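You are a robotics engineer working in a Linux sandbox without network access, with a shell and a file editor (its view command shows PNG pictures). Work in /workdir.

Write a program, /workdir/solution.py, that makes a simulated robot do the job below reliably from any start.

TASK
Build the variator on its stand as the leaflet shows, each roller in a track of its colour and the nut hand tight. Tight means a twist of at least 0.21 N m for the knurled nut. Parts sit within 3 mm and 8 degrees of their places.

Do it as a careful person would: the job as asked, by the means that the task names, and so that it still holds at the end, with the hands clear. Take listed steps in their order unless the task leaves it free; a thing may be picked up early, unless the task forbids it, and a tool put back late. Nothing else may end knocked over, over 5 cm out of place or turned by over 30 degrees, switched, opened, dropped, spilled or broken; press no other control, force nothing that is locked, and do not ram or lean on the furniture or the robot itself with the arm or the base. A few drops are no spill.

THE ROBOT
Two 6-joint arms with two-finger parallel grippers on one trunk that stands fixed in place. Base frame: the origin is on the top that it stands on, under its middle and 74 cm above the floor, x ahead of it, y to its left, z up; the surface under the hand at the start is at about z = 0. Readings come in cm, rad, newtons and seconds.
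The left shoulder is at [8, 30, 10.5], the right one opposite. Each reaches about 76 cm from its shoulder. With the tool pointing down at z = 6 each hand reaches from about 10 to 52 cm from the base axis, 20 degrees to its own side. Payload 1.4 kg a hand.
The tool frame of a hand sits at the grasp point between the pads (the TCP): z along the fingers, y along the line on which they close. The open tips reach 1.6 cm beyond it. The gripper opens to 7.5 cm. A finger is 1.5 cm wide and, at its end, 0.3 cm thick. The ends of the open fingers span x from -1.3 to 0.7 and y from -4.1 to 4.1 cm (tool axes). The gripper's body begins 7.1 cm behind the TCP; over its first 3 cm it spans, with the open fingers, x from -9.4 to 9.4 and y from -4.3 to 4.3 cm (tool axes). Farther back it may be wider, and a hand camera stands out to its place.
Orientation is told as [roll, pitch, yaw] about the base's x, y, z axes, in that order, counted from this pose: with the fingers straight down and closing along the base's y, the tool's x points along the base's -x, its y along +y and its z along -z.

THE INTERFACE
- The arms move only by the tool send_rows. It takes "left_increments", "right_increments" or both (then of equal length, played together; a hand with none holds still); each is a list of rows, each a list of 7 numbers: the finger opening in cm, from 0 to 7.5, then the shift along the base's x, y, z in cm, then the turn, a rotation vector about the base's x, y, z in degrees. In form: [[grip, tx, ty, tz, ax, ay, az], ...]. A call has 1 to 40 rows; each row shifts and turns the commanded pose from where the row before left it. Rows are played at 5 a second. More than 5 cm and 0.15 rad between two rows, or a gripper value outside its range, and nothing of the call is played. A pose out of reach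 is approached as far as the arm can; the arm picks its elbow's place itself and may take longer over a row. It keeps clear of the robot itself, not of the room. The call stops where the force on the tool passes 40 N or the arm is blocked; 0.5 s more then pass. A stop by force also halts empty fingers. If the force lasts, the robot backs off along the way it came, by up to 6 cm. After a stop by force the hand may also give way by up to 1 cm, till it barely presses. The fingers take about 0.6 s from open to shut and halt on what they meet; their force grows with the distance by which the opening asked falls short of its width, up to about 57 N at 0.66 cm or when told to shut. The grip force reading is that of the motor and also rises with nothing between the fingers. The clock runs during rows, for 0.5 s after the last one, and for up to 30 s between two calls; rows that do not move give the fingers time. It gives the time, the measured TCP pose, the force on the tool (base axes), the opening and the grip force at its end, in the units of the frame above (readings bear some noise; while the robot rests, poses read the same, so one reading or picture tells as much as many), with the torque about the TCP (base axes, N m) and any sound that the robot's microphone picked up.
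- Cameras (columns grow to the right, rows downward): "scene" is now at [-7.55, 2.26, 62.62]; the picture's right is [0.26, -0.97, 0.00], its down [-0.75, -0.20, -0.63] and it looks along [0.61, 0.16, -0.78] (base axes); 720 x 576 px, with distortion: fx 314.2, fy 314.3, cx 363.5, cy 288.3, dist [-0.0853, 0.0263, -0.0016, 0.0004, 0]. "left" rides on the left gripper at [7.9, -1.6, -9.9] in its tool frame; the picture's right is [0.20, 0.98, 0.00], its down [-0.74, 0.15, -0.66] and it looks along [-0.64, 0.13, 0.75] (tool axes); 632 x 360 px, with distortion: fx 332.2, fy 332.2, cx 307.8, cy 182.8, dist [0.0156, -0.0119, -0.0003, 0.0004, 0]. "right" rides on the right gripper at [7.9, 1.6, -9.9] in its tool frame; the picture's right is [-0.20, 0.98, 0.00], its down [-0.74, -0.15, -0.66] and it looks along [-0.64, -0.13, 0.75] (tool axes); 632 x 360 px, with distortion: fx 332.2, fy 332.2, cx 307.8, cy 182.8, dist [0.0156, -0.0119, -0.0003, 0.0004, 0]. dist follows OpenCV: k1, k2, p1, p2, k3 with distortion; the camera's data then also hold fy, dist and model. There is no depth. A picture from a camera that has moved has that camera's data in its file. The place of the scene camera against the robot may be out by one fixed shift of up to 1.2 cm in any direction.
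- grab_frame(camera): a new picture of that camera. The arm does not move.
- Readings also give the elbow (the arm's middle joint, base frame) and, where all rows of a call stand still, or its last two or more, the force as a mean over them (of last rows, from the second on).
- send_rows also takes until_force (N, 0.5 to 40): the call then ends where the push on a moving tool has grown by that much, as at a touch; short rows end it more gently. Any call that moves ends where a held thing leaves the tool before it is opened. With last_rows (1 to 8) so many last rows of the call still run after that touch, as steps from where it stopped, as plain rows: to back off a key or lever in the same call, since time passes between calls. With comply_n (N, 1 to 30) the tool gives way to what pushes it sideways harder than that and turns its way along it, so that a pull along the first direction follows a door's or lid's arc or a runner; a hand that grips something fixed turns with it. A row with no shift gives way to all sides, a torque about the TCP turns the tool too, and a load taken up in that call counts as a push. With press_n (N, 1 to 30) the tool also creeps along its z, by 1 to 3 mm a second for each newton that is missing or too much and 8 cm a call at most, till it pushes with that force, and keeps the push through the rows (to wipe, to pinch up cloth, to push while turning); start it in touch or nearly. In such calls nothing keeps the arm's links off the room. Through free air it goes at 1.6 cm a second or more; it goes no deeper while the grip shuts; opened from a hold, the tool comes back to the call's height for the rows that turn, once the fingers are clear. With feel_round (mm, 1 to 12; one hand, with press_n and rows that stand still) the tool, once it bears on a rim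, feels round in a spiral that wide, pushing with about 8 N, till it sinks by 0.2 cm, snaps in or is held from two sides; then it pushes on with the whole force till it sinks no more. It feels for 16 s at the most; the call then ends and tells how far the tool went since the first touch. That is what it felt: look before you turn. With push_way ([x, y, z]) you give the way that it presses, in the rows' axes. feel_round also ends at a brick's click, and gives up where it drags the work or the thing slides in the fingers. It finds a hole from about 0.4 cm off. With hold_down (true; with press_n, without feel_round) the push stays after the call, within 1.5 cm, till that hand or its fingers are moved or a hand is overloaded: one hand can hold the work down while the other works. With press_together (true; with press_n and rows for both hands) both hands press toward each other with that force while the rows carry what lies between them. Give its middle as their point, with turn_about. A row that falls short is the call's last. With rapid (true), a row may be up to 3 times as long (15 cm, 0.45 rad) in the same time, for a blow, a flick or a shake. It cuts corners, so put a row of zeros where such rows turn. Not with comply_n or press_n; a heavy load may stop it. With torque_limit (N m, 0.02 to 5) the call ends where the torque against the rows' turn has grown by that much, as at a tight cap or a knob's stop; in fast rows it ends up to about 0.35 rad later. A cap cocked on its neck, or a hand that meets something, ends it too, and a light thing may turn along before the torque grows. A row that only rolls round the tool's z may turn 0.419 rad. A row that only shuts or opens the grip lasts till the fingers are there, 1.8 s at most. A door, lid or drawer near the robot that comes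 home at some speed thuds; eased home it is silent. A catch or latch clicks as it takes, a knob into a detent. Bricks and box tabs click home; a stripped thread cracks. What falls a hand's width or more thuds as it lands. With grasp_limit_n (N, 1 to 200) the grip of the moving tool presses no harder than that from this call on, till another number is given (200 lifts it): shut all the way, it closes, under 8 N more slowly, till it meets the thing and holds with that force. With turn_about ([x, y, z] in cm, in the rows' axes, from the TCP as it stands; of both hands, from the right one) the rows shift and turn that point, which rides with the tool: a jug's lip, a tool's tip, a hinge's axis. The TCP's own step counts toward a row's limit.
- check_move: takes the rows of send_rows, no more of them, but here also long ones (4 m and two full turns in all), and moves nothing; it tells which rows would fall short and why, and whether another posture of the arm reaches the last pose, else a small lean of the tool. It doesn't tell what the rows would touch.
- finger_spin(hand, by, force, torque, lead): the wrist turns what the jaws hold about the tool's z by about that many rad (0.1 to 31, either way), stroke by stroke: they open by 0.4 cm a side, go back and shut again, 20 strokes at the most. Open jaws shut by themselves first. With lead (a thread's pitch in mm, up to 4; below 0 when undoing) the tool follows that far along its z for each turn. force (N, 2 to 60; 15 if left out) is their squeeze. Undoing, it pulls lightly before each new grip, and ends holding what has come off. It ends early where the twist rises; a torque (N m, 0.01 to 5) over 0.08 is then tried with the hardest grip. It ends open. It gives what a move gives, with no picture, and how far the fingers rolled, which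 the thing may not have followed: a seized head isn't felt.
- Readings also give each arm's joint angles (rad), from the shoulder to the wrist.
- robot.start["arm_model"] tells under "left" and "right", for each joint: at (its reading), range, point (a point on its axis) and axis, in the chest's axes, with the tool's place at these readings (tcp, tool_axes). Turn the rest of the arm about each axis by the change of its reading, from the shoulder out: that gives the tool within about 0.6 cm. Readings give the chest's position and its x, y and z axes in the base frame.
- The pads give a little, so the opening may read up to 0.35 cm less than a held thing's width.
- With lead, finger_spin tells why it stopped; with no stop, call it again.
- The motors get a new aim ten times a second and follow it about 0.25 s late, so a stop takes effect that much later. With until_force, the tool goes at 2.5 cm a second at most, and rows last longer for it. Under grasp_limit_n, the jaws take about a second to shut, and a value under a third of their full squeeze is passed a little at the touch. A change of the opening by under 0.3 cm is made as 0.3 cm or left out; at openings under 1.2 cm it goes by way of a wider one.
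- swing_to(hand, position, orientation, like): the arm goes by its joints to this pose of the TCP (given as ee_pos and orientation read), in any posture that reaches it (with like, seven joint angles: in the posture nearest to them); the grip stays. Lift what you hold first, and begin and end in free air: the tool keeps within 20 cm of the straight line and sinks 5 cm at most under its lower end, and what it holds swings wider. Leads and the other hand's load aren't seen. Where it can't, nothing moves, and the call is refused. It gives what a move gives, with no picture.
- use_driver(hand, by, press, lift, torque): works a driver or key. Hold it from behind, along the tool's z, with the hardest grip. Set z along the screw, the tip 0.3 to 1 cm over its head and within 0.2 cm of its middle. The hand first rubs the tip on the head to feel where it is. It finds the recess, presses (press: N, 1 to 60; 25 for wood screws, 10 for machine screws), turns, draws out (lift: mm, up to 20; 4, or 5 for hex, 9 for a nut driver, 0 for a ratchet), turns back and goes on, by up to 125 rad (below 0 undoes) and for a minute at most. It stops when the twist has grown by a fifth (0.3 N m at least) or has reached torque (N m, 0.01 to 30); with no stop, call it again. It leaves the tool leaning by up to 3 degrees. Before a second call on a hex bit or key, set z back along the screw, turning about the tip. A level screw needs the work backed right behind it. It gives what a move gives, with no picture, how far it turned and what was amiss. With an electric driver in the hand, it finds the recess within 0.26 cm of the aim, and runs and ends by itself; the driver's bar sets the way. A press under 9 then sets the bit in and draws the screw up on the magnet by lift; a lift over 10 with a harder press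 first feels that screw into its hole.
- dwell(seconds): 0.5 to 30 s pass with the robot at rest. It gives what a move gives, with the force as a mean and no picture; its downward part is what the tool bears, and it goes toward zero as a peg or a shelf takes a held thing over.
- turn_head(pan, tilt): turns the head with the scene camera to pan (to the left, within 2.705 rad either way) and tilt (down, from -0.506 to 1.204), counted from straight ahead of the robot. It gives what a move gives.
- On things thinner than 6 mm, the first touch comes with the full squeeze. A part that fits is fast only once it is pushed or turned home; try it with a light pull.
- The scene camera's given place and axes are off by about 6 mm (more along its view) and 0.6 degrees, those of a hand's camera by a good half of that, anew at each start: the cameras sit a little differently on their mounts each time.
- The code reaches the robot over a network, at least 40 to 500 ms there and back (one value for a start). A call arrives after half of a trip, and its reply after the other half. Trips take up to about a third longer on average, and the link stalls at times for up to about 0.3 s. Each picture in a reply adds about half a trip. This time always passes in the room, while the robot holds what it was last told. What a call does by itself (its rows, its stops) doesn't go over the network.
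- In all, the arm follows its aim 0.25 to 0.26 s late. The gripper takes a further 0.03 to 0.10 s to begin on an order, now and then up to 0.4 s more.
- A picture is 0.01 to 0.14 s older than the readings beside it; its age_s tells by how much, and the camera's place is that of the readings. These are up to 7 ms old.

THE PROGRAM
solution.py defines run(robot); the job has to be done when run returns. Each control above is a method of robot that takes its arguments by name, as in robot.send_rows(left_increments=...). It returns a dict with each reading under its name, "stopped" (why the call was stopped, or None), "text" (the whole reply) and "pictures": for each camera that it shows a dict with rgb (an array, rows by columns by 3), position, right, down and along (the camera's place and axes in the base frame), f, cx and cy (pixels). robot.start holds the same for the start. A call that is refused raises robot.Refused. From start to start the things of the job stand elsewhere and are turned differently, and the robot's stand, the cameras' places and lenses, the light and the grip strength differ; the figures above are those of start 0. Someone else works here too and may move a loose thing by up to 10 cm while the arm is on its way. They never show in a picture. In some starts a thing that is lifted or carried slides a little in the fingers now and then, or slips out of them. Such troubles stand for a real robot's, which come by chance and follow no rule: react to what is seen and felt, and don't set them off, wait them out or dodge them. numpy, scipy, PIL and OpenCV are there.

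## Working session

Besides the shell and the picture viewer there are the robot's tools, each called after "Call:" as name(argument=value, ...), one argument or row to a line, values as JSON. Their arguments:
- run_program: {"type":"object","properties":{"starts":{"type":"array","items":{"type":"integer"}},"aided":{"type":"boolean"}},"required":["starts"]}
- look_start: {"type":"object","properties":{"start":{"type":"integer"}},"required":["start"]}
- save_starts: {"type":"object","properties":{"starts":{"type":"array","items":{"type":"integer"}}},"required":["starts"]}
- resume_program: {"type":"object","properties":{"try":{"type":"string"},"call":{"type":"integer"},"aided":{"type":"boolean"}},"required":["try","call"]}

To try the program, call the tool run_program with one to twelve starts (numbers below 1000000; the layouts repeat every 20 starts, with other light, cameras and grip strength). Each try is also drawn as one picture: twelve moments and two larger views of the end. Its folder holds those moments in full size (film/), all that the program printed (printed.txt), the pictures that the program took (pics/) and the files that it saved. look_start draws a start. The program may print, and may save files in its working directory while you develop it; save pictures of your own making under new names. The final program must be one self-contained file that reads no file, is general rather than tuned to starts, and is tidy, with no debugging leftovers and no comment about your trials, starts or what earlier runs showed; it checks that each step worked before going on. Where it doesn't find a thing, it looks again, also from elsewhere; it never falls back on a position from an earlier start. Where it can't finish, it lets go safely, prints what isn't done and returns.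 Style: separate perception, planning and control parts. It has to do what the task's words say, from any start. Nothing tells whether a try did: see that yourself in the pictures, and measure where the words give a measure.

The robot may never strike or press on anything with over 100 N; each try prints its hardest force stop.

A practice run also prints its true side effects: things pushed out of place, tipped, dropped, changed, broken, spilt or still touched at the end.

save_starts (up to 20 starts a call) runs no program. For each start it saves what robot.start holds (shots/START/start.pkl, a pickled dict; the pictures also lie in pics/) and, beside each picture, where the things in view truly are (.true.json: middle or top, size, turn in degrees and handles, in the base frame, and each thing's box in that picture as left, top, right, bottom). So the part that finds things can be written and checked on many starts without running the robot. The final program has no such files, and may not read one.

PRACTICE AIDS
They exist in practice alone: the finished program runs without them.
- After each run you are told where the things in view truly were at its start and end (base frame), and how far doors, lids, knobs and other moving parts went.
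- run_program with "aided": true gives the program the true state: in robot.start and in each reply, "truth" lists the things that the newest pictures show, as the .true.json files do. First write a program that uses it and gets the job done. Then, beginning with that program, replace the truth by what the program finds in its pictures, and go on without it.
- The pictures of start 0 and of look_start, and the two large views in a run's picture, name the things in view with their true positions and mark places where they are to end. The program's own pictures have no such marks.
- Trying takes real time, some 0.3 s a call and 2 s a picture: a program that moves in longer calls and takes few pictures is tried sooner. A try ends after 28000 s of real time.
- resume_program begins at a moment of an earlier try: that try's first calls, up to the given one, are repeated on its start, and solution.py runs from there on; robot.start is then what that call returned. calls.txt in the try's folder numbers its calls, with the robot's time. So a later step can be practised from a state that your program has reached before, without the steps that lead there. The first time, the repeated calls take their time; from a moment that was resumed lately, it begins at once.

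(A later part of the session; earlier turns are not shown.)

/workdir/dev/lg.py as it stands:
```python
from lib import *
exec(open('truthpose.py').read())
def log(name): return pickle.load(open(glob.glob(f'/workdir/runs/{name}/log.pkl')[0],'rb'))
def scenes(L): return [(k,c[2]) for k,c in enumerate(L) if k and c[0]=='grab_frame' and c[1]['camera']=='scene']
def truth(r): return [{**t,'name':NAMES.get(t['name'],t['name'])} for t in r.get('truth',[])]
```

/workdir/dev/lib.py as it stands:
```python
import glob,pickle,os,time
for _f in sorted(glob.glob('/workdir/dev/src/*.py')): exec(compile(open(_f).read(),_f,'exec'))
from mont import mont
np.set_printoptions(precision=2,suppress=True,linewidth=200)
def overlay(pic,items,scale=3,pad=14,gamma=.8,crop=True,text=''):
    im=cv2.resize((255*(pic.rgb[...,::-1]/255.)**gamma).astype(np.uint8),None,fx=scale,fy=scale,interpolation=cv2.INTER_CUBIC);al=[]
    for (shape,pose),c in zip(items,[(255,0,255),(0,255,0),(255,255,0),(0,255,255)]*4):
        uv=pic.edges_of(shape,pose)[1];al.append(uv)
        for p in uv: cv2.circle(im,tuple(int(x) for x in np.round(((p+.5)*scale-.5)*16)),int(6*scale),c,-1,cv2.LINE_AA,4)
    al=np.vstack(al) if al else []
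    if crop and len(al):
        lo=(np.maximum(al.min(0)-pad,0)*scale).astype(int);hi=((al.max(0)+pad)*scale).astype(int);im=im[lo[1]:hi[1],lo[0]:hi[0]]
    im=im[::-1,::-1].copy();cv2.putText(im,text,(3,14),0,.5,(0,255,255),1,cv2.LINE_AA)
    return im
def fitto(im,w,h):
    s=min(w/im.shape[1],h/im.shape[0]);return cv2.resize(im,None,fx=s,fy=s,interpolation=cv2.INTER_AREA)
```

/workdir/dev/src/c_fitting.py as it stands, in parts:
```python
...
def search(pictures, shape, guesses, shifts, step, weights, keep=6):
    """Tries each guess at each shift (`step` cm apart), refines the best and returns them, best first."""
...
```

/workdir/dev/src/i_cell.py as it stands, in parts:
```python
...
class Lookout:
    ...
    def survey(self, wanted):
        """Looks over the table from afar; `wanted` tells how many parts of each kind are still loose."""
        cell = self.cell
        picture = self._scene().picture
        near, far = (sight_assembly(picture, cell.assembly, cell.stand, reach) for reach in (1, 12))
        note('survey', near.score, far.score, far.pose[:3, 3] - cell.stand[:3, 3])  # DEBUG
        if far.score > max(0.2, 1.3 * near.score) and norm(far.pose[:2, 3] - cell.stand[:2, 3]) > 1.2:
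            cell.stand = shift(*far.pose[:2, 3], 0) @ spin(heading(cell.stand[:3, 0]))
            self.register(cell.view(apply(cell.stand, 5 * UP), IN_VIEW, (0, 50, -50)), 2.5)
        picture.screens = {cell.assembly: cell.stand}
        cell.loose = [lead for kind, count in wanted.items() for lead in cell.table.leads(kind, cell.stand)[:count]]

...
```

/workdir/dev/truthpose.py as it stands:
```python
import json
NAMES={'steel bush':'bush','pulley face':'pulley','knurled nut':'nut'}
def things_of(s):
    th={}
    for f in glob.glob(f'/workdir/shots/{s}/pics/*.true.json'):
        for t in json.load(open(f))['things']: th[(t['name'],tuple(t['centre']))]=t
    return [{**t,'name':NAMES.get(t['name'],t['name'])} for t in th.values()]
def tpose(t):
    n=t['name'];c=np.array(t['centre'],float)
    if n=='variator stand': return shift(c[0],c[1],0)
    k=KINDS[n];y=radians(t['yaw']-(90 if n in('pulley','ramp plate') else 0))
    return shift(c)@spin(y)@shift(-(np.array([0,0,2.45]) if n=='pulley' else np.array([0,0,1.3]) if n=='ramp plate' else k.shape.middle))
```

Call:
run_program(
  starts=[70,71,72,73,74,75,76,77,78,79,88,92],
  aided=true,
)

```text
start 70: the program ran to its end; ended at 1686 s after 645 calls; force stops 0; side effects: none; picture: runs/021_start70/film.png
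truly, at the start (base frame, cm): variator stand middle [33.6, 7.0, 4.6], turned -94.0 degrees; steel bush middle [26.4, 24.7, 2.9], turned -104.0 degrees; pulley face middle [41.7, 27.8, 3.9], turned -89.0 degrees; ramp plate middle [24.0, 34.2, 2.2], turned -157.0 degrees; red roller middle [45.0, -10.8, 1.9], turned 1.0 degrees; blue roller middle [38.0, -11.0, 1.9], turned 1.0 degrees; red roller middle [45.2, -17.8, 1.9], turned 1.0 degrees; blue roller middle [38.2, -18.0, 1.9], turned 1.0 degrees; red roller middle [45.3, -24.8, 1.9], turned 1.0 degrees; blue roller middle [38.3, -25.0, 1.9], turned 1.0 degrees; slide piece middle [50.5, -28.5, 1.7], turned -100.0 degrees; slide piece middle [30.9, -12.4, 1.7], turned 5.0 degrees; slide piece middle [31.7, -25.0, 1.7], turned -171.0 degrees; knurled nut middle [24.8, -27.6, 1.7], turned -47.0 degrees; pulley parts board middle [35.1, 32.2, 1.8], turned -89.0 degrees; roller parts board middle [35.6, -19.5, 0.8], turned -89.0 degrees
truly, at the end (base frame, cm): variator stand middle [33.6, 7.0, 4.6], turned -94.0 degrees; pulley face middle [33.6, 7.1, 5.5], turned -158.0 degrees; ramp plate middle [33.6, 7.1, 7.0], turned 81.0 degrees; slide piece middle [31.0, 3.8, 7.4], turned -129.0 degrees; slide piece middle [32.1, 10.9, 7.4], turned 112.0 degrees; slide piece middle [37.7, 6.5, 7.4], turned -8.0 degrees; knurled nut middle [33.6, 7.0, 9.0], turned 71.0 degrees; pulley parts board middle [35.1, 32.2, 1.8], turned -89.0 degrees; roller parts board middle [35.7, -19.5, 0.8], turned -89.0 degrees; variator leaflet middle [63.4, 12.2, 13.3], turned -90.0 degrees
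The variator is built.
real 2962 cpu 324 calls 646

start 71: the program ran to its end; ended at 2514 s after 756 calls; force stops 0; side effects: none; picture: runs/021_start71/film.png
truly, at the start (base frame, cm): variator stand middle [21.8, -9.0, 4.6], turned -87.0 degrees; steel bush middle [16.5, 12.5, 2.9], turned 139.0 degrees; pulley face middle [38.0, -2.4, 2.5], turned -177.0 degrees; ramp plate middle [17.6, 24.6, 2.2], turned -83.0 degrees; red roller middle [40.5, -24.0, 1.9], turned 0.0 degrees; blue roller middle [33.5, -24.0, 1.9], turned 0.0 degrees; red roller middle [40.5, -31.0, 1.9], turned 0.0 degrees; blue roller middle [33.5, -31.0, 1.9], turned 0.0 degrees; red roller middle [40.5, -38.0, 1.9], turned 0.0 degrees; blue roller middle [33.5, -38.0, 1.9], turned 0.0 degrees; slide piece middle [38.4, -33.9, 1.7], turned -112.0 degrees; slide piece middle [19.7, -28.4, 1.7], turned -73.0 degrees; slide piece middle [26.1, -32.4, 1.7], turned -70.0 degrees; roller parts board middle [31.0, -32.5, 0.8], turned -90.0 degrees; pulley parts board middle [29.3, 16.3, 1.8], turned -89.0 degrees; variator leaflet middle [57.8, -11.1, 13.3], turned -90.0 degrees
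truly, at the end (base frame, cm): variator stand middle [21.8, -9.0, 4.6], turned -87.0 degrees; pulley face middle [21.8, -9.0, 5.5], turned -158.0 degrees; ramp plate middle [21.8, -9.0, 7.0], turned -159.0 degrees; red roller middle [22.2, -6.2, 5.2], turned 82.0 degrees; red roller middle [24.1, -10.7, 5.2], turned -38.0 degrees; blue roller middle [19.5, -7.2, 5.2], turned 142.0 degrees; slide piece middle [20.3, -5.1, 7.4], turned 112.0 degrees; slide piece middle [19.2, -12.2, 7.4], turned -128.0 degrees; slide piece middle [25.9, -9.6, 7.4], turned -8.0 degrees; knurled nut middle [21.8, -9.0, 9.0], turned -113.0 degrees; variator leaflet middle [57.8, -11.1, 13.3], turned -90.0 degrees; roller parts board middle [31.0, -32.5, 0.8], turned -90.0 degrees; new brake pad middle [25.0, 43.5, 4.4], turned -90.0 degrees; pulley parts board middle [29.3, 16.3, 1.8], turned -89.0 degrees
Again: the ramp plate is not where it was.
Again: the ramp plate is not where it was.
Again: the ramp plate does not go in.
Again: the fingers missed the slide piece.
Again: no hand can take the slide piece as it lies.
Again: no hand can take the slide piece as it lies.
Again: no hand can take the slide piece as it lies.
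Again: the slide piece is not where it was.
The variator is built.
real 4696 cpu 988 calls 757

start 72: the program ran to its end; ended at 1506 s after 592 calls; force stops 0; side effects: none; picture: runs/021_start72/film.png
truly, at the start (base frame, cm): variator stand middle [26.7, 7.1, 4.6], turned -96.0 degrees; steel bush middle [25.3, 27.8, 2.9], turned -171.0 degrees; pulley face middle [41.1, 28.7, 3.9], turned -88.0 degrees; ramp plate middle [20.6, 44.1, 1.9], turned 4.0 degrees; red roller middle [45.5, -9.0, 1.9], turned 0.0 degrees; blue roller middle [38.5, -9.0, 1.9], turned 0.0 degrees; red roller middle [45.5, -16.0, 1.9], turned 0.0 degrees; blue roller middle [38.5, -16.0, 1.9], turned 0.0 degrees; red roller middle [45.5, -23.0, 1.9], turned 0.0 degrees; blue roller middle [38.5, -23.0, 1.9], turned 0.0 degrees; slide piece middle [35.2, -33.0, 0.6], turned 11.0 degrees; slide piece middle [25.5, -9.1, 1.7], turned -115.0 degrees; slide piece middle [24.1, -23.9, 1.7], turned 96.0 degrees; knurled nut middle [25.7, -17.0, 1.7], turned 104.0 degrees; pulley parts board middle [34.4, 32.9, 1.8], turned -88.0 degrees; roller parts board middle [36.0, -17.5, 0.8], turned -90.0 degrees
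truly, at the end (base frame, cm): variator stand middle [26.7, 7.1, 4.6], turned -96.0 degrees; pulley face middle [26.7, 7.1, 5.5], turned -149.0 degrees; ramp plate middle [26.8, 7.1, 7.0], turned -149.0 degrees; slide piece middle [24.7, 3.5, 7.4], turned -119.0 degrees; slide piece middle [30.9, 7.2, 7.4], turned 1.0 degrees; slide piece middle [24.6, 10.7, 7.4], turned 121.0 degrees; knurled nut middle [26.7, 7.1, 9.0], turned -160.0 degrees; pulley parts board middle [34.4, 32.9, 1.8], turned -88.0 degrees; roller parts board middle [36.0, -17.5, 0.8], turned -90.0 degrees
The variator is built.
real 2741 cpu 295 calls 593

start 73: the program ran to its end; ended at 1467 s after 617 calls; force stops 0; side effects: none; picture: runs/021_start73/film.png
truly, at the start (base frame, cm): variator stand middle [30.1, -2.9, 4.6], turned -91.0 degrees; steel bush middle [23.1, 17.3, 2.9], turned -73.0 degrees; pulley face middle [42.1, 17.5, 3.9], turned -89.0 degrees; ramp plate middle [31.8, 33.8, 2.2], turned 37.0 degrees; red roller middle [45.5, -19.0, 1.9], turned 0.0 degrees; blue roller middle [38.5, -19.0, 1.9], turned 0.0 degrees; red roller middle [45.5, -26.0, 1.9], turned 0.0 degrees; blue roller middle [38.5, -26.0, 1.9], turned 0.0 degrees; red roller middle [45.5, -33.0, 1.9], turned 0.0 degrees; blue roller middle [38.5, -33.0, 1.9], turned 0.0 degrees; slide piece middle [30.6, -14.4, 1.7], turned 149.0 degrees; slide piece middle [25.9, -18.7, 1.7], turned 123.0 degrees; slide piece middle [24.6, -30.1, 1.7], turned 39.0 degrees; knurled nut middle [31.6, -33.6, 1.7], turned 92.0 degrees; roller parts board middle [36.0, -27.5, 0.8], turned -90.0 degrees; pulley parts board middle [35.5, 21.8, 1.8], turned -89.0 degrees
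truly, at the end (base frame, cm): variator stand middle [30.1, -2.9, 4.6], turned -91.0 degrees; pulley face middle [30.1, -3.0, 5.5], turned -162.0 degrees; ramp plate middle [30.2, -2.9, 7.0], turned -43.0 degrees; slide piece middle [27.3, -6.0, 7.4], turned -132.0 degrees; slide piece middle [28.9, 1.0, 7.4], turned 108.0 degrees; slide piece middle [34.1, -3.9, 7.4], turned -12.0 degrees; knurled nut middle [30.1, -2.9, 9.0], turned -169.0 degrees; pulley parts board middle [35.5, 21.8, 1.8], turned -89.0 degrees; roller parts board middle [36.0, -27.5, 0.8], turned -90.0 degrees; new brake pad middle [30.0, 48.5, 4.4], turned -90.0 degrees
The variator is built.
real 2736 cpu 287 calls 618

start 74: the program ran to its end; ended at 1385 s after 539 calls; force stops 0; side effects: none; picture: runs/021_start74/film.png
truly, at the start (base frame, cm): variator stand middle [29.4, -3.8, 4.6], turned 96.0 degrees; steel bush middle [21.7, 17.2, 2.9], turned 17.0 degrees; pulley face middle [37.2, 18.2, 3.5], turned -167.0 degrees; ramp plate middle [27.3, 36.6, 2.0], turned 153.0 degrees; red roller middle [45.5, -19.0, 1.9], turned 0.0 degrees; blue roller middle [38.5, -19.0, 1.9], turned 0.0 degrees; red roller middle [45.5, -26.0, 1.9], turned 0.0 degrees; blue roller middle [38.5, -26.0, 1.9], turned 0.0 degrees; red roller middle [45.5, -33.0, 1.9], turned 0.0 degrees; blue roller middle [38.5, -33.0, 1.9], turned 0.0 degrees; slide piece middle [31.7, -21.0, 1.7], turned -63.0 degrees; slide piece middle [21.7, -18.6, 1.7], turned 92.0 degrees; slide piece middle [23.5, -30.1, 1.7], turned 164.0 degrees; knurled nut middle [28.0, -35.7, 1.7], turned -59.0 degrees; roller parts board middle [36.0, -27.5, 0.8], turned -90.0 degrees; pulley parts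 board middle [36.0, 21.5, 1.8], turned -90.0 degrees
truly, at the end (base frame, cm): variator stand middle [29.4, -3.8, 4.6], turned 96.0 degrees; pulley face middle [29.3, -3.8, 5.5], turned 106.0 degrees; ramp plate middle [29.3, -3.8, 7.0], turned 105.0 degrees; slide piece middle [33.3, -2.7, 7.4], turned 15.0 degrees; slide piece middle [26.4, -1.0, 7.4], turned 136.0 degrees; slide piece middle [28.3, -7.8, 7.4], turned -104.0 degrees; knurled nut middle [29.4, -3.8, 9.0], turned 90.0 degrees; pulley parts board middle [36.0, 21.5, 1.8], turned -90.0 degrees; roller parts board middle [36.0, -27.5, 0.8], turned -90.0 degrees; new brake pad middle [30.0, 48.5, 4.4], turned -90.0 degrees
The variator is built.
real 2559 cpu 287 calls 540

start 75: the program ran to its end; ended at 1405 s after 579 calls; force stops 0; side effects: none; picture: runs/021_start75/film.png
truly, at the start (base frame, cm): variator stand middle [27.5, 2.8, 4.6], turned -92.0 degrees; steel bush middle [21.8, 23.0, 2.9], turned -39.0 degrees; pulley face middle [43.8, 10.4, 2.9], turned 85.0 degrees; ramp plate middle [21.4, 34.5, 2.2], turned -108.0 degrees; red roller middle [44.7, -18.0, 1.9], turned -8.0 degrees; blue roller middle [37.8, -16.9, 1.9], turned -8.0 degrees; red roller middle [43.7, -24.9, 1.9], turned -8.0 degrees; blue roller middle [36.8, -23.9, 1.9], turned -8.0 degrees; red roller middle [42.7, -31.8, 1.9], turned -8.0 degrees; blue roller middle [35.8, -30.8, 1.9], turned -8.0 degrees; slide piece middle [19.2, -7.3, 1.0], turned -133.0 degrees; slide piece middle [20.3, -17.3, 1.7], turned -85.0 degrees; slide piece middle [22.5, -23.6, 1.7], turned -83.0 degrees; knurled nut middle [17.6, -22.4, 1.0], turned 49.0 degrees; pulley parts board middle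 [36.0, 26.5, 1.8], turned -90.0 degrees; roller parts board middle [34.1, -25.0, 0.8], turned -98.0 degrees
truly, at the end (base frame, cm): variator stand middle [27.5, 2.8, 4.6], turned -93.0 degrees; pulley face middle [27.5, 2.8, 5.5], turned 83.0 degrees; ramp plate middle [27.4, 2.8, 7.0], turned 82.0 degrees; slide piece middle [25.9, 6.6, 7.4], turned 113.0 degrees; slide piece middle [25.0, -0.6, 7.4], turned -127.0 degrees; slide piece middle [31.6, 2.2, 7.4], turned -7.0 degrees; knurled nut middle [27.5, 2.8, 9.0], turned 155.0 degrees; roller parts board middle [34.1, -25.0, 0.8], turned -98.0 degrees; pulley parts board middle [36.0, 26.5, 1.8], turned -90.0 degrees
The variator is built.
real 2639 cpu 283 calls 580

start 76: the program ran to its end; ended at 1729 s after 653 calls; force stops 0; side effects: none; picture: runs/021_start76/film.png
truly, at the start (base frame, cm): variator stand middle [23.5, -8.0, 4.6], turned -90.0 degrees; steel bush middle [19.4, 10.4, 2.9], turned -20.0 degrees; pulley face middle [38.8, 5.0, 3.4], turned -5.0 degrees; ramp plate middle [23.9, 21.1, 2.9], turned -85.0 degrees; red roller middle [39.7, -23.5, 1.9], turned -1.0 degrees; blue roller middle [32.7, -23.4, 1.9], turned -1.0 degrees; red roller middle [39.6, -30.5, 1.9], turned -1.0 degrees; blue roller middle [32.6, -30.4, 1.9], turned -1.0 degrees; red roller middle [39.4, -37.5, 1.9], turned -1.0 degrees; blue roller middle [32.4, -37.4, 1.9], turned -1.0 degrees; slide piece middle [43.1, -32.8, 1.7], turned -62.0 degrees; slide piece middle [17.2, -28.5, 1.7], turned -62.0 degrees; slide piece middle [24.3, -37.1, 1.7], turned -177.0 degrees; roller parts board middle [30.0, -31.8, 0.8], turned -91.0 degrees; pulley parts board middle [29.7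, 16.6, 1.8], turned -85.0 degrees; pad holder middle [22.5, 46.0, 1.4], turned -90.0 degrees
truly, at the end (base frame, cm): variator stand middle [23.5, -8.0, 4.6], turned -90.0 degrees; pulley face middle [23.5, -8.0, 5.5], turned 19.0 degrees; ramp plate middle [23.5, -8.0, 7.0], turned -103.0 degrees; slide piece middle [26.3, -4.9, 7.4], turned 48.0 degrees; slide piece middle [19.4, -7.1, 7.4], turned 168.0 degrees; slide piece middle [24.8, -11.9, 7.4], turned -71.0 degrees; knurled nut middle [23.5, -8.0, 9.0], turned 73.0 degrees; roller parts board middle [30.0, -31.8, 0.8], turned -91.0 degrees; variator leaflet middle [57.2, -7.5, 13.3], turned -91.0 degrees; new brake pad middle [25.0, 43.5, 4.4], turned -90.0 degrees
Again: the right arm stopped: stopped in row 4 (right hand): the held thing left the tool; the commanded pose is now the measured one.
Again: the red roller is not where it was.
Again: no hand can take the red roller as it lies.
The variator is built.
real 3241 cpu 479 calls 654

start 77: the program ran to its end; ended at 4971 s after 1105 calls; force stops 0; side effects: none; picture: runs/021_start77/film.png
truly, at the start (base frame, cm): variator stand middle [26.3, 7.1, 4.6], turned -91.0 degrees; steel bush middle [25.3, 24.0, 2.9], turned 99.0 degrees; pulley face middle [41.9, 27.7, 3.9], turned -88.0 degrees; ramp plate middle [23.6, 40.7, 2.2], turned -171.0 degrees; red roller middle [45.5, -9.0, 1.9], turned 0.0 degrees; blue roller middle [38.5, -9.0, 1.9], turned 0.0 degrees; red roller middle [45.5, -16.0, 1.9], turned 0.0 degrees; blue roller middle [38.5, -16.0, 1.9], turned 0.0 degrees; red roller middle [45.5, -23.0, 1.9], turned 0.0 degrees; blue roller middle [38.5, -23.0, 1.9], turned 0.0 degrees; slide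 piece middle [41.5, -27.3, 1.7], turned 25.0 degrees; slide piece middle [31.5, -30.3, 1.7], turned 9.0 degrees; slide piece middle [21.8, -19.6, 1.7], turned 14.0 degrees; knurled nut middle [21.3, -28.1, 1.7], turned 144.0 degrees; pulley parts board middle [35.2, 32.0, 1.8], turned -88.0 degrees; roller parts board middle [36.0, -17.5, 0.8], turned -90.0 degrees
truly, at the end (base frame, cm): variator stand middle [26.3, 7.1, 4.6], turned -91.0 degrees; pulley face middle [26.3, 7.1, 5.5], turned -150.0 degrees; ramp plate middle [26.3, 7.1, 7.0], turned 90.0 degrees; slide piece middle [42.1, 8.0, 0.9], turned 136.0 degrees; slide piece middle [30.5, 7.1, 7.4], turned 0.0 degrees; slide piece middle [24.3, 10.7, 7.4], turned 120.0 degrees; knurled nut middle [21.1, -28.1, 1.7], turned 144.0 degrees; pulley parts board middle [35.2, 32.0, 1.8], turned -88.0 degrees; roller parts board middle [35.8, -17.5, 0.8], turned -90.0 degrees
Again: the red roller is not where it was.
Again: the ramp plate is not seen in its seat.
Again: the right arm stopped: stopped in row 6 (right hand): the held thing left the tool; the commanded pose is now the measured one.
Again: no hand can take the slide piece as it lies.
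Again: the fingers missed the slide piece.
Again: the right arm stopped: stopped in row 6 (right hand): the held thing left the tool; the commanded pose is now the measured one.
Again: the slide piece is not where it was.
Again: the slide piece is not where it was.
Again: the fingers missed the slide piece.
Not done: the slide piece could not be fitted. Still to be fitted: 1 x slide piece, 1 x nut.
real 7764 cpu 2443 calls 1106

start 78: the program ran to its end; ended at 1549 s after 593 calls; force stops 0; side effects: none; picture: runs/021_start78/film.png
truly, at the start (base frame, cm): variator stand middle [32.7, 6.7, 4.6], turned -84.0 degrees; steel bush middle [23.0, 24.2, 2.9], turned 117.0 degrees; pulley face middle [41.4, 27.2, 3.9], turned -92.0 degrees; ramp plate middle [24.5, 44.4, 2.2], turned 50.0 degrees; red roller middle [45.5, -9.0, 1.9], turned 0.0 degrees; blue roller middle [38.5, -9.0, 1.9], turned 0.0 degrees; red roller middle [45.5, -16.0, 1.9], turned 0.0 degrees; blue roller middle [38.5, -16.0, 1.9], turned 0.0 degrees; red roller middle [45.5, -23.0, 1.9], turned 0.0 degrees; blue roller middle [38.5, -23.0, 1.9], turned 0.0 degrees; slide piece middle [41.9, -20.9, 1.7], turned 177.0 degrees; slide piece middle [25.6, -13.8, 1.7], turned 63.0 degrees; slide piece middle [31.4, -23.4, 1.7], turned 9.0 degrees; knurled nut middle [20.7, -25.9, 1.7], turned 25.0 degrees; pulley parts board middle [35.1, 31.9, 1.8], turned -92.0 degrees; roller parts board middle [36.0, -17.5, 0.8], turned -90.0 degrees
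truly, at the end (base frame, cm): variator stand middle [32.7, 6.7, 4.6], turned -85.0 degrees; pulley face middle [32.6, 6.7, 5.5], turned -159.0 degrees; ramp plate middle [32.7, 6.7, 7.0], turned -40.0 degrees; slide piece middle [30.0, 3.5, 7.4], turned -130.0 degrees; slide piece middle [31.2, 10.5, 7.4], turned 111.0 degrees; slide piece middle [36.8, 6.0, 7.4], turned -9.0 degrees; knurled nut middle [32.7, 6.7, 9.0], turned 60.0 degrees; pulley parts board middle [35.1, 31.9, 1.8], turned -92.0 degrees; variator leaflet middle [62.5, 7.5, 13.3], turned -90.0 degrees; roller parts board middle [36.0, -17.5, 0.8], turned -90.0 degrees
Again: the red roller is not where it was.
The variator is built.
real 2842 cpu 352 calls 594

start 79: the program ran to its end; ended at 1756 s after 578 calls; force stops 0; side effects: none; picture: runs/021_start79/film.png
truly, at the start (base frame, cm): variator stand middle [27.1, -2.7, 4.6], turned -86.0 degrees; steel bush middle [22.7, 13.3, 2.9], turned 73.0 degrees; pulley face middle [43.7, 8.9, 3.4], turned -80.0 degrees; ramp plate middle [33.0, 35.7, 2.0], turned -163.0 degrees; red roller middle [45.1, -20.9, 1.9], turned -5.0 degrees; blue roller middle [38.1, -20.3, 1.9], turned -5.0 degrees; red roller middle [44.4, -27.9, 1.9], turned -5.0 degrees; blue roller middle [37.4, -27.3, 1.9], turned -5.0 degrees; red roller middle [43.7, -34.9, 1.9], turned -5.0 degrees; blue roller middle [36.8, -34.2, 1.9], turned -5.0 degrees; slide piece middle [33.5, -24.6, 1.7], turned -42.0 degrees; slide piece middle [28.2, -18.4, 1.7], turned 124.0 degrees; slide piece middle [22.2, -38.2, 1.7], turned -14.0 degrees; knurled nut middle [21.3, -30.1, 1.7], turned -14.0 degrees; roller parts board middle [34.8, -28.5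, 0.8], turned -95.0 degrees; pulley parts board middle [36.0, 21.5, 1.8], turned -90.0 degrees
truly, at the end (base frame, cm): variator stand middle [27.1, -2.7, 4.6], turned -86.0 degrees; pulley face middle [27.0, -2.7, 5.5], turned -160.0 degrees; ramp plate middle [27.0, -2.7, 7.0], turned 80.0 degrees; slide piece middle [31.1, -3.5, 7.4], turned -10.0 degrees; slide piece middle [24.4, -5.9, 7.4], turned -130.0 degrees; slide piece middle [25.6, 1.2, 7.4], turned 110.0 degrees; knurled nut middle [27.1, -2.7, 9.0], turned 132.0 degrees; pulley parts board middle [36.0, 21.5, 1.8], turned -90.0 degrees; roller parts board middle [34.7, -28.5, 0.8], turned -95.0 degrees; new brake pad middle [30.0, 48.5, 4.4], turned -90.0 degrees
Again: the fingers missed the slide piece.
Again: no hand can take the slide piece as it lies.
The variator is built.
real 3350 cpu 505 calls 579

start 88: the program ran to its end; ended at 1746 s after 611 calls; force stops 0; side effects: none; picture: runs/021_start88/film.png
truly, at the start (base frame, cm): variator stand middle [27.4, -4.3, 4.6], turned -91.0 degrees; steel bush middle [22.1, 14.7, 2.9], turned 8.0 degrees; pulley face middle [44.1, -5.8, 2.5], turned -179.0 degrees; ramp plate middle [21.5, 32.9, 2.0], turned -69.0 degrees; red roller middle [45.5, -19.0, 1.9], turned 0.0 degrees; blue roller middle [38.5, -19.0, 1.9], turned 0.0 degrees; red roller middle [45.5, -26.0, 1.9], turned 0.0 degrees; blue roller middle [38.5, -26.0, 1.9], turned 0.0 degrees; red roller middle [45.5, -33.0, 1.9], turned 0.0 degrees; blue roller middle [38.5, -33.0, 1.9], turned 0.0 degrees; slide piece middle [22.1, -16.0, 1.7], turned 25.0 degrees; slide piece middle [21.3, -20.5, 1.7], turned -177.0 degrees; knurled nut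 middle [19.8, -27.3, 1.3], turned -42.0 degrees; roller parts board middle [36.0, -27.5, 0.8], turned -90.0 degrees; pulley parts board middle [36.0, 21.5, 1.8], turned -90.0 degrees; pad holder middle [27.5, 51.0, 1.4], turned -90.0 degrees
truly, at the end (base frame, cm): variator stand middle [27.4, -4.3, 4.6], turned -91.0 degrees; pulley face middle [27.3, -4.2, 5.5], turned -161.0 degrees; ramp plate middle [27.4, -4.2, 7.0], turned -42.0 degrees; red roller middle [27.9, -1.3, 5.2], turned 79.0 degrees; slide piece middle [26.0, -0.3, 7.4], turned 109.0 degrees; slide piece middle [24.6, -7.3, 7.4], turned -130.0 degrees; slide piece middle [31.4, -5.1, 7.4], turned -11.0 degrees; knurled nut middle [27.4, -4.3, 9.0], turned 73.0 degrees; roller parts board middle [36.0, -27.5, 0.8], turned -90.0 degrees; pulley parts board middle [36.0, 21.5, 1.8], turned -90.0 degrees
Again: the right arm fell short.
Again: the right arm fell short.
The variator is built.
real 3120 cpu 394 calls 612

start 92: the program ran to its end; ended at 1836 s after 671 calls; force stops 0; side effects: none; picture: runs/021_start92/film.png
truly, at the start (base frame, cm): variator stand middle [26.7, 7.1, 4.6], turned -96.0 degrees; steel bush middle [25.3, 27.8, 2.9], turned -171.0 degrees; pulley face middle [41.1, 28.7, 3.9], turned -88.0 degrees; red roller middle [45.5, -9.0, 1.9], turned 0.0 degrees; blue roller middle [38.5, -9.0, 1.9], turned 0.0 degrees; red roller middle [45.5, -16.0, 1.9], turned 0.0 degrees; blue roller middle [38.5, -16.0, 1.9], turned 0.0 degrees; red roller middle [45.5, -23.0, 1.9], turned 0.0 degrees; blue roller middle [38.5, -23.0, 1.9], turned 0.0 degrees; slide piece middle [35.2, -33.0, 0.6], turned 11.0 degrees; slide piece middle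 [25.5, -9.1, 1.7], turned -115.0 degrees; slide piece middle [24.1, -23.9, 1.7], turned 96.0 degrees; knurled nut middle [25.7, -17.0, 1.7], turned 104.0 degrees; pulley parts board middle [34.4, 32.9, 1.8], turned -88.0 degrees; roller parts board middle [36.0, -17.5, 0.8], turned -90.0 degrees; new brake pad middle [30.0, 58.5, 4.4], turned -90.0 degrees
truly, at the end (base frame, cm): variator stand middle [26.7, 7.1, 4.6], turned -96.0 degrees; pulley face middle [26.7, 7.1, 5.5], turned -151.0 degrees; ramp plate middle [26.7, 7.1, 7.0], turned -152.0 degrees; slide piece middle [24.7, 10.8, 7.4], turned 119.0 degrees; slide piece middle [24.5, 3.6, 7.4], turned -122.0 degrees; slide piece middle [30.8, 7.0, 7.4], turned -1.0 degrees; knurled nut middle [26.7, 7.1, 9.0], turned -160.0 degrees; pulley parts board middle [34.4, 32.9, 1.8], turned -88.0 degrees; roller parts board middle [36.0, -17.5, 0.8], turned -90.0 degrees
Again: the blue roller is not where it was.
The variator is built.
real 3409 cpu 464 calls 672
```

```bash
cd /workdir/dev && cat > w15.py <<'E'
from lg import *
import sys,re
name,kind,lo,hi=sys.argv[1],sys.argv[2],int(sys.argv[3]),int(sys.argv[4])
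L=log(name);last=None
def tr(k):
    return [(t['centre'],t['tilt'],t['yaw']) for t in truth(L[k][2]) if t['name']==kind]
known=[]
for l in open(f'../runs/{name}/notes.txt'):
    k=int(l[1:l.index(']')])
    if not lo<=k<=hi: continue
    if any(w in l for w in ('EXTRA','register','survey','held #','  held\n','lower','settled')): continue
    m=re.search(r'first \D+(\d\.\d+)',l)
    if m and float(m[1])<float(sys.argv[5] if len(sys.argv)>5 else .33): continue
    l=l.strip().replace(kind,'').replace('; the commanded pose is now the measured one','')
    l=re.sub(r' #\d+ col',' c',l);l=re.sub(r'\s+',' ',l)
    if ' plan ' in l: l=l[:l.rindex('[')]
    new=[t for t in tr(k) if all(norm(np.array(t[0])-o[0])>.25 or t[1]!=o[1] for o in known)] if L[k][0]=='grab_frame' and 'held' not in l else []
    if new: known=known[-6:]+new
    print(l[:110],'T',new) if new else print(l[:110])
E
grep -n "plan slide" ../runs/021_start77/notes.txt | head -4 | cut -c1-60; python w15.py 021_start77 "slide piece" 440 1106 0.46 | head -90
```

```text
292:[390] plan slide piece right 0 1.66 lean [15.   15.01] [
312:[422] plan slide piece right 0 1.59 lean [15.  14.9] [25
371:[485] plan slide piece right 0 3.37 lean [8.   7.75] [25
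434:[563] plan slide piece left None 1.94 lean [17.45 28.  ]
[440] twice 0.37 [30.52 10.87 5.08] 180.0 -35.97 c 0.95 T [([33.2, -33.6, 0.9], 58, 172.0), ([30.5, 7.1, 7.4], 0, 0.0), ([21.8, -19.6, 1.7], 0, 14.0)]
[442] twice 0.36 [25.22 11.35 7.8 ] 170.62 27.0 c 1.00
[444] twice 0.38 [27.33 7.1 7.81] 90.0 95.36 c 0.98
[448] twice 0.25 [25.07 11.04 7.07] 180.0 -95.29 c 0.53
[450] twice 0.31 [25.14 3.62 7.12] 90.0 55.74 c 0.88
[450] SETBACK no hand can take the as it lies
[454] first 0.46 [30.53 11.17 4.99] 5.55 c 1.00
[456] twice 0.41 [30.25 11.04 4.89] 180.0 -32.92 c 1.00
[458] twice 0.35 [30.38 10.96 5.1 ] 180.0 -28.43 c 0.99
[460] twice 0.32 [25.24 10.78 6.59] 171.84 -152.18 c 0.91
[464] twice 0.38 [27.45 7.19 7.79] 90.0 26.43 c 1.00
[466] twice 0.3 [25.56 3.09 6. ] 83.6 -25.41 c 0.43
[471] twice 0.43 [ 33.94 -33.81 0.79] 76.23 169.41 c 1.00
[473] twice 0.44 [ 33.92 -33.83 0.83] 75.66 168.15 c 1.00
[476] first 0.65 [35.85 58.31 1.74] 87.67 c 1.00
[478] twice 0.32 [34.99 58.54 2.32] 90.0 -0.4 c 0.33
[478] first 0.53 [31.36 59.08 -0.03] 1.53 c 1.00
[480] twice 0.18 [32.01 58.78 -1.57] 90.0 -91.18 c 0.34
[483] first 0.59 [ 22.3 -19.56 2.14] 5.19 c 1.00
[485] twice 0.62 [ 22.61 -19.63 1.76] 0.0 11.46 c 1.00
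[485] plan right 0 3.37 lean [8. 7.75] [25.37 10.71 6.57] 
[487] hover 0.6 [-0.11 0.02 -0. -0.58 -0.49 1.5 ] c 1.00
[489] at grip [-0.03 -0.01 0.03 0.16 0.28 -0.2 ]
[490] shut 1.78 [-0.08 -0.02 -0.05 0.17 0.22 -0.2 ]
[492] held fits 0.54 0.55 [-0.04 0.01 0.04 -0.1 0.6 0.38] [-0.25 0. 0.37 -0.01 1.68 0.27]
[494] held fits 0.49 0.5 [-0.01 0.01 0.03 0.04 -0.44 0.01] [-0.12 0. 0.17 0.06 -2.06 0.01]
[496] held fits 0.49 0.5 [-0.02 -0.01 0.01 -0.03 0.07 0.18] [-0.02 -0.01 0.01 -0.03 -0.03 0.17]
[510] confirm 0.54 [ 0.06 -0.03 0.01 -0.13 -0.02 0.92] 4.1 c 1.00 T [([24.3, 10.7, 7.4], 0, 120.0)]
[516] twice 0.37 [ 33.92 -33.67 0.93] 87.39 -2.07 c 1.00
[518] twice 0.36 [ 34.03 -33.91 0.66] 8.46 -8.11 c 1.00
[521] first 0.64 [35.93 58.35 1.77] 87.29 c 1.00
[523] twice 0.32 [34.96 58.54 2.76] 90.0 0.69 c 0.33
[523] first 0.52 [31.56 59.1 -0.24] 1.86 c 1.00
[525] twice 0.18 [32.14 58.94 -1.38] 0.0 -90.17 c 0.33
[530] twice 0.41 [ 21.96 -15.72 0.4 ] 82.86 90.86 c 1.00
[534] twice 0.42 [ 21.84 -15.89 1. ] 79.92 -13.4 c 1.00
[536] twice 0.4 [ 22.08 -18.91 0.56] 80.03 88.56 c 1.00
[538] twice 0.4 [ 22.15 -15.57 0.3 ] 82.94 91.86 c 1.00
[543] twice 0.37 [21.51 34.55 0.83] 102.26 0.03 c 1.00
[547] twice 0.46 [22.03 35.37 -0.41] 13.49 2.31 c 1.00
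[549] twice 0.38 [21.49 29.59 0.9 ] 10.48 2.39 c 0.93
[553] twice 0.4 [49.11 56.29 1.8 ] 103.69 23.22 c 1.00
[557] twice 0.54 [25.38 10.81 7.68] 0.0 120.48 c 1.00
[559] twice 0.38 [31.01 10.48 4.72] 90.0 -44.68 c 0.50
[563] twice 0.28 [25.12 3.55 7.23] 90.0 58.31 c 0.82
[563] plan left None 1.94 lean [17.45 28. ] [25.03 22.02 0.93] 
[565] hover 0.44 [ 0.08 0.05 -0.02 -0.29 -0.8 -0.9 ] c 1.00
[569] at grip [ 0.02 0.09 1.24 0.16 0.08 -0.04]
[570] shut 0.0 [-0.16 1.15 1.12 2.77 0.96 -1. ]
[570] SETBACK the fingers missed the 
[579] twice 0.36 [30.8 10.98 4.65] 7.7 57.78 c 0.68
[581] twice 0.36 [30.56 10.9 5.03] 180.0 149.69 c 0.79
[585] twice 0.29 [24.97 3.3 7.03] 90.0 23.52 c 0.83
[592] twice 0.37 [ 33.82 -33.48 1.15] 96.47 175.63 c 1.00
[594] twice 0.35 [ 34.07 -33.69 0.4 ] 90.0 -109.89 c 1.00
[597] first 0.63 [35.25 58.35 2.26] 93.12 c 1.00
[599] twice 0.31 [34.91 58.6 2.7 ] 86.56 -0.47 c 0.33
[599] first 0.51 [31.68 59.13 -0.49] 1.94 c 1.00
[601] twice 0.17 [32.17 59.01 -1.62] 0.0 -90.7 c 0.33
[608] twice 0.39 [ 22.69 -14.26 0.52] 6.09 179.39 c 1.00
[613] twice 0.38 [21.1 30.73 2.84] 92.1 -178.62 c 1.00
[615] twice 0.46 [21.65 34.79 0.68] 16.58 0.66 c 1.00
[619] twice 0.47 [21.98 34.37 -0.31] 9.07 1.51 c 1.00
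[623] twice 0.38 [22.41 34.14 -1.13] 14.87 -178.68 c 1.00
[635] twice 0.22 [23.12 7.28 2.44] 0.0 -103.03 c 0.41
[639] twice 0.32 [ 6.2 -1.33 0.47] 90.0 -66.34 c 0.58
[641] twice 0.29 [5.11 1.7 0.72] 90.0 -53.09 c 0.80
[646] twice 0.38 [ 22.21 -12.44 0.42] 7.69 179.74 c 1.00
[648] twice 0.42 [ 21.94 -15.81 0.93] 82.29 -9.65 c 1.00
[654] twice 0.28 [ 4.63 -2.13 1.83] 90.0 50.66 c 0.88
[658] twice 0.44 [ 21.78 -16.55 1.03] 81.7 89.01 c 1.00
[660] twice 0.42 [ 21.62 -20.57 1.3 ] 79.03 -1.19 c 1.00
[662] first 0.47 [ 34.22 -34.3 1.63] 6.14 c 1.00
[664] twice 0.34 [ 34.04 -34.46 1.34] 7.26 19.55 c 1.00
[672] plan right None 4.43 lean [33. 37.] [34.71 -8.17 1.19] 
[674] hover 0.49 [-0.13 0.35 0.01 -0.83 2.43 -2.99] c 1.00
[676] at grip [ 0. 0.08 0.01 -0.01 0.1 0.17]
[677] shut 1.16 [ 0.03 0.08 -0.04 -0.03 0.01 0.22]
[679] held fits 0.37 0.53 [-0.04 0.02 0.01 -0.01 4.63 0.46] [-0.36 0. 0.72 0.05 -4.44 0.11]
[693] twice 0.24 [30.11 11.3 3.99] 0.0 46.82 c 1.00 T [([34.9, -7.5, 1.8], 58, -54.0)]
[695] twice 0.36 [27.26 7.2 7.91] 180.0 -101.8 c 0.70
[697] twice 0.35 [30.76 10.83 4.81] 180.0 -37.7 c 1.00
[701] twice 0.31 [24.89 3.39 6.86] 90.0 24.34 c 0.76
[706] twice 0.39 [35.69 -7.59 2.12] 85.39 -39.79 c 1.00
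[708] twice 0.39 [35.71 -7.59 2.09] 86.62 -39.02 c 1.00
[711] first 0.62 [36.11 58.37 1.92] 87.31 c 1.00
[713] twice 0.33 [35.01 58.53 2.47] 90.0 -0.3 c 0.33
[713] first 0.46 [31.63 59.12 -0.33] 2.5 c 0.92
[715] twice 0.17 [32.21 59.02 -1.57] 180.0 -90.67 c 0.33
[722] twice 0.43 [ 21.68 -15.98 1.41] 78.37 -9.46 c 1.00Exception ignored on flushing sys.stdout:
BrokenPipeError: [Errno 32] Broken pipe
```

```bash
cd /workdir/dev && python w15.py 021_start77 "slide piece" 722 1106 0.46 | grep -v "first\|twice.* c [01].[0-9][0-9]$" | cut -c1-170; echo; python w15.py 021_start71 "slide piece" 420 700 0.46 | grep -v "first\|twice 0.[0-3].* c [01].[0-9][0-9]$" | cut -c1-170 | head -60
```

```text
[722] twice 0.43 [ 21.68 -15.98 1.41] 78.37 -9.46 c 1.00 T [([34.9, -7.5, 1.8], 58, -54.0), ([30.5, 7.1, 7.4], 0, 0.0), ([24.3, 10.7, 7.4], 0, 120.0)]
[789] plan right None 1.75 lean [37. 33.] [17.2 -5.99 0.2 ] 
[792] hover 0.38 [ 0.07 0.04 0.04 -1.99 -1.94 -5.23] c 1.00
[795] at grip [ 0.01 -0.09 0.13 0.05 0.09 -0.03]
[796] shut 1.12 [ 0.05 0.02 0.14 -0.02 0.03 0.07]
[798] held fits 0.16 0.22 [ 0.03 -0.01 -0. 0.01 0.99 -0.31] [-0.49 0. 0.72 -0.01 14.22 0.02]
[811] twice 0.35 [30.54 10.91 5.06] 180.0 150.01 c 0.77 T [([16.0, -6.4, 0.8], 0, -87.0)]
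[820] plan right 0 1.32 lean [15. 15.16] [25.39 3.56 6.56] 
[822] hover 0.64 [-0.01 -0.13 0.01 0.49 -0.18 0.18] c 1.00
[826] at grip [-0.04 0.07 -0.02 -0.05 -0.17 0.06]
[827] shut 1.76 [-0.1 -0.04 -0.08 -0.45 0.22 -0.06]
[829] held fits 0.52 0.56 [-0.02 -0. 0.09 0.06 1.08 -0.16] [-0.15 -0.02 0.28 0.06 1.12 -0.18]
[830] STOPPED send_rows stopped in row 6 (right hand): the held thing left the tool
[830] SETBACK the right arm stopped: stopped in row 6 (right hand): the held thing left the tool
[838] twice 0.37 [30.83 10.65 4.73] 90.0 -44.09 c 0.50 T [([16.0, -12.3, 0.8], 180, 120.0)]
[847] plan right None 14.44 lean [33. 37.] [42.65 7.39 1.41] 
[849] hover 0.61 [-0.23 -0.16 0.05 -0.14 -0.26 1.94] c 1.00
[853] at grip [-0.01 0. 0.03 0.09 0.09 -0.07]
[854] shut 1.14 [-0.01 0.01 0.01 0.18 0.33 -0.42]
[856] held fits 0.66 0.65 [-0.02 0.01 -0.06 0.07 1.98 0.19] [-0.03 0.01 -0.05 0.08 2.13 0.13]
[875] plan left 0 2.46 lean [8. 8.13] [25.45 3.62 6.59] 
[877] hover 0.27 [ 0.11 0.58 -0.05 0.92 -1.16 1.7 ] c 0.98
[877] SETBACK the is not where it was
[980] plan left None 11.15 lean [ 7. 37.] [17.01 2.56 0.52] 
[983] hover 0.27 [-0.06 -0.11 -0. -0.06 0.17 1.18] c 1.00
[983] SETBACK the is not where it was
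[1094] plan right None 1.23 lean [33. 37.] [34.84 -8.08 1.06] 
[1096] hover 0.48 [-0.42 -0.67 0.05 0.6 2. -1.23] c 1.00
[1100] at grip [-0.62 0.03 1.84 -0.22 2.79 -0.85]
[1101] shut 0.0 [-0.91 -0.28 1.81 -0.91 3.24 -0.48]
[1101] SETBACK the fingers missed the 

[421] twice ramp plate 0.66 [35.09 21.72 2.15] 0.0 -1.31 c 1.00 T [([38.4, -33.9, 1.7], 0, -112.0), ([19.7, -28.4, 1.7], 0, -73.0), ([26.1, -32.4, 1.7], 0, -70.0)]
[421] plan ramp plate left 2 1.07 lean [8. 8.03] [22.72 -8.4 5.48] 
[423] hover 0.55 [-0.14 -0.03 0.05 0.48 0.19 -0.11] c 1.00
[425] at grip [-0.01 0. 0.16 0. 0.12 0.08]
[426] shut 2.69 [ 0.02 0.01 0.09 -0.06 0.03 0.14]
[428] held fits 0.57 0.57 [ 0.05 -0.01 0.02 -0.29 0.1 0.19] [ 0.05 -0.01 0.02 -0.3 0.09 0.19]
[430] held fits 0.58 0.58 [ 0.02 0.01 -0.03 -0.21 -0.09 0.05] [ 0.02 0.01 -0.03 -0.23 -0.06 0.02]
[432] held fits 0.6 0.6 [ 0.01 -0.01 -0.02 -0.01 0.04 0.06] [ 0.02 -0.01 -0.04 0.07 0.05 0.07]
[447] confirm 0.57 [ 0.02 0.03 0.04 0.35 -1.38 -0.28] 0.07 c 1.00
[451] plan right None 3.33 lean [33. 37.] [ 34.91 -14.04 0.09] 
[453] hover 0.31 [0.19 0.64 0.02 0.12 1.59 1.22] c 1.00
[457] at grip [-0.35 0. 0.34 -0.06 0.9 0.25]
[458] shut 0.0 [-0.25 -0. 0.21 -0.05 0.62 0.14]
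[458] SETBACK the fingers missed the 
[467] twice 0.44 [22.67 -8.37 7.73] 90.0 -5.93 c 1.00
[469] twice 0.43 [ 25.83 -12.01 5.04] 180.0 38.11 c 1.00
[475] SETBACK no hand can take the as it lies
[481] twice 0.47 [ 25.77 -11.99 4.76] 180.0 38.69 c 1.00
[481] SETBACK no hand can take the as it lies
[497] SETBACK no hand can take the as it lies
[505] twice 0.44 [22.56 -8.27 7.57] 180.0 -92.02 c 1.00
[513] twice 0.43 [22.69 -8.44 7.62] 180.0 13.08 c 1.00
[519] twice 0.62 [ 20.35 -28.03 1.8 ] 0.0 -72.43 c 1.00
[519] plan right 2 2.87 lean [0. 0.04] [26.86 -8.82 6.59] 
[521] hover 0.04 [ 0.8 -0.08 0. 0.05 -0.06 0.61] c 0.33 T [([20.3, -23.1, 1.7], 0, -74.0)]
[521] SETBACK the is not where it was
[527] twice 0.44 [22.49 -8.27 7.61] 90.0 -12.65 c 0.90
[535] twice 0.46 [ 25.99 -11.99 4.78] 180.0 40.96 c 1.00
[539] twice 0.6 [ 25.82 -30.2 1.71] 0.0 -69.87 c 1.00
[539] plan right 2 1.79 lean [8. 7.88] [26.86 -8.82 6.58] 
[541] hover 0.63 [-0.01 -0.02 -0.01 -1.16 0.57 -2.16] c 1.00
[544] at grip [ 0.13 0.16 0.05 0.19 -0.31 0. ]
[545] shut 1.8 [ 0.01 0.2 0. 0.15 -0.2 0.1 ]
[547] held fits 0.56 0.58 [-0.03 0. 0.09 -0.07 1.78 0.28] [-0.15 -0.01 0.27 -0.08 2.86 0.24]
[549] held fits 0.56 0.55 [-0. 0.01 0.01 -0.1 0.16 0.27] [-0.08 -0. 0.11 -0.14 -0.4 0.26]
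[551] held fits 0.53 0.53 [ 0. 0. -0.01 -0.09 -0.13 0.18] [-0.03 -0. 0.03 -0.09 -0.84 0.2 ]
[561] confirm 0.59 [-0.03 0.04 0. 0.12 -0.5 1.15] 4.12 c 1.00 T [([25.9, -9.4, 7.4], 0, -5.0)]
[567] twice 0.58 [ 21.09 -22.53 1.65] 0.0 -73.61 c 1.00
[567] plan right 1 2.11 lean [8. 7.68] [ 20.19 -11.7 6.58] 
[569] hover 0.59 [ 0.06 0.03 -0.02 0.12 -0.34 -0.19] c 1.00
[572] at grip [ 0.08 -0.08 0. 0.04 -0.01 0.44]
[573] shut 1.8 [ 0.07 -0.11 -0.03 -0.16 -0.12 0.43]
[575] held fits 0.5 0.5 [-0.06 0. 0.06 0.04 0.16 -0.04] [-0.06 0.01 0.04 0.04 -0.74 -0.05]
[577] held fits 0.56 0.56 [ 0.01 -0. 0.03 -0.11 1.42 -0.03] [ 0.01 -0. 0.03 -0.1 1.47 -0.03]
[579] held fits 0.59 0.6 [ 0.02 0. -0.04 -0.08 -0.31 0.21] [ 0.02 0. -0.05 -0.06 -1.45 0.19]
[592] confirm 0.6 [ 0.07 -0. 0.01 -0.15 -0.02 -0.2 ] 4.11 c 1.00 T [([19.4, -12.3, 7.4], 0, -126.0)]
[598] twice 0.59 [ 39.16 -33.39 1.9 ] 0.0 -111.29 c 1.00
[598] plan right 0 2.33 lean [8. 7.88] [20.89 -4.51 6.59] 
[600] hover 0.58 [ 0.06 0.01 -0.03 -0.79 0.69 -1.67] c 1.00
[604] at grip [-0.13 0.02 0.09 0.17 -0.08 0.13]
[605] shut 1.87 [-0.14 0.05 0.04 0.13 0.12 0.22]
[607] held fits 0.37 0.37 [ 0.01 0.01 0.13 0.24 1.31 -0.86] [-0.04 0. 0.19 0.09 -0.03 -0.84]
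[610] held fits 0.48 0.48 [-0.03 -0.01 0.05 -0.15 -0.69 0.27] [-0.03 -0.01 0.04 -0.16 -0.8 0.3 ]
[612] held fits 0.48 0.49 [-0.03 -0. 0.03 0.05 0.22 0.39] [-0.02 -0. 0.02 0.07 0.31 0.4 ]
[620] confirm 0.56 [-0.01 0.01 0. 1.08 0.08 0.31] 4.18 c 1.00 T [([20.1, -5.2, 7.4], 0, 114.0)]
[622] confirm 0.62 [-0. -0. 0. 0.21 -0.68 -1.12] 4.15 c 1.00
[624] confirm 0.59 [ 0.06 -0.01 0.01 -0.19 -0.29 -0.12] 4.12 c 1.00
[626] confirm 0.59 [-0.02 0.01 0. 0.99 0.47 0.28] 4.18 c 1.00
[632] twice nut 0.62 [ 18.88 -40.2 1.8 ] 6.07 -1.97 c 1.00
[632] plan nut right 6 1.43 lean [13.87 8.06] [22.65 -8.3 8.26] 
```

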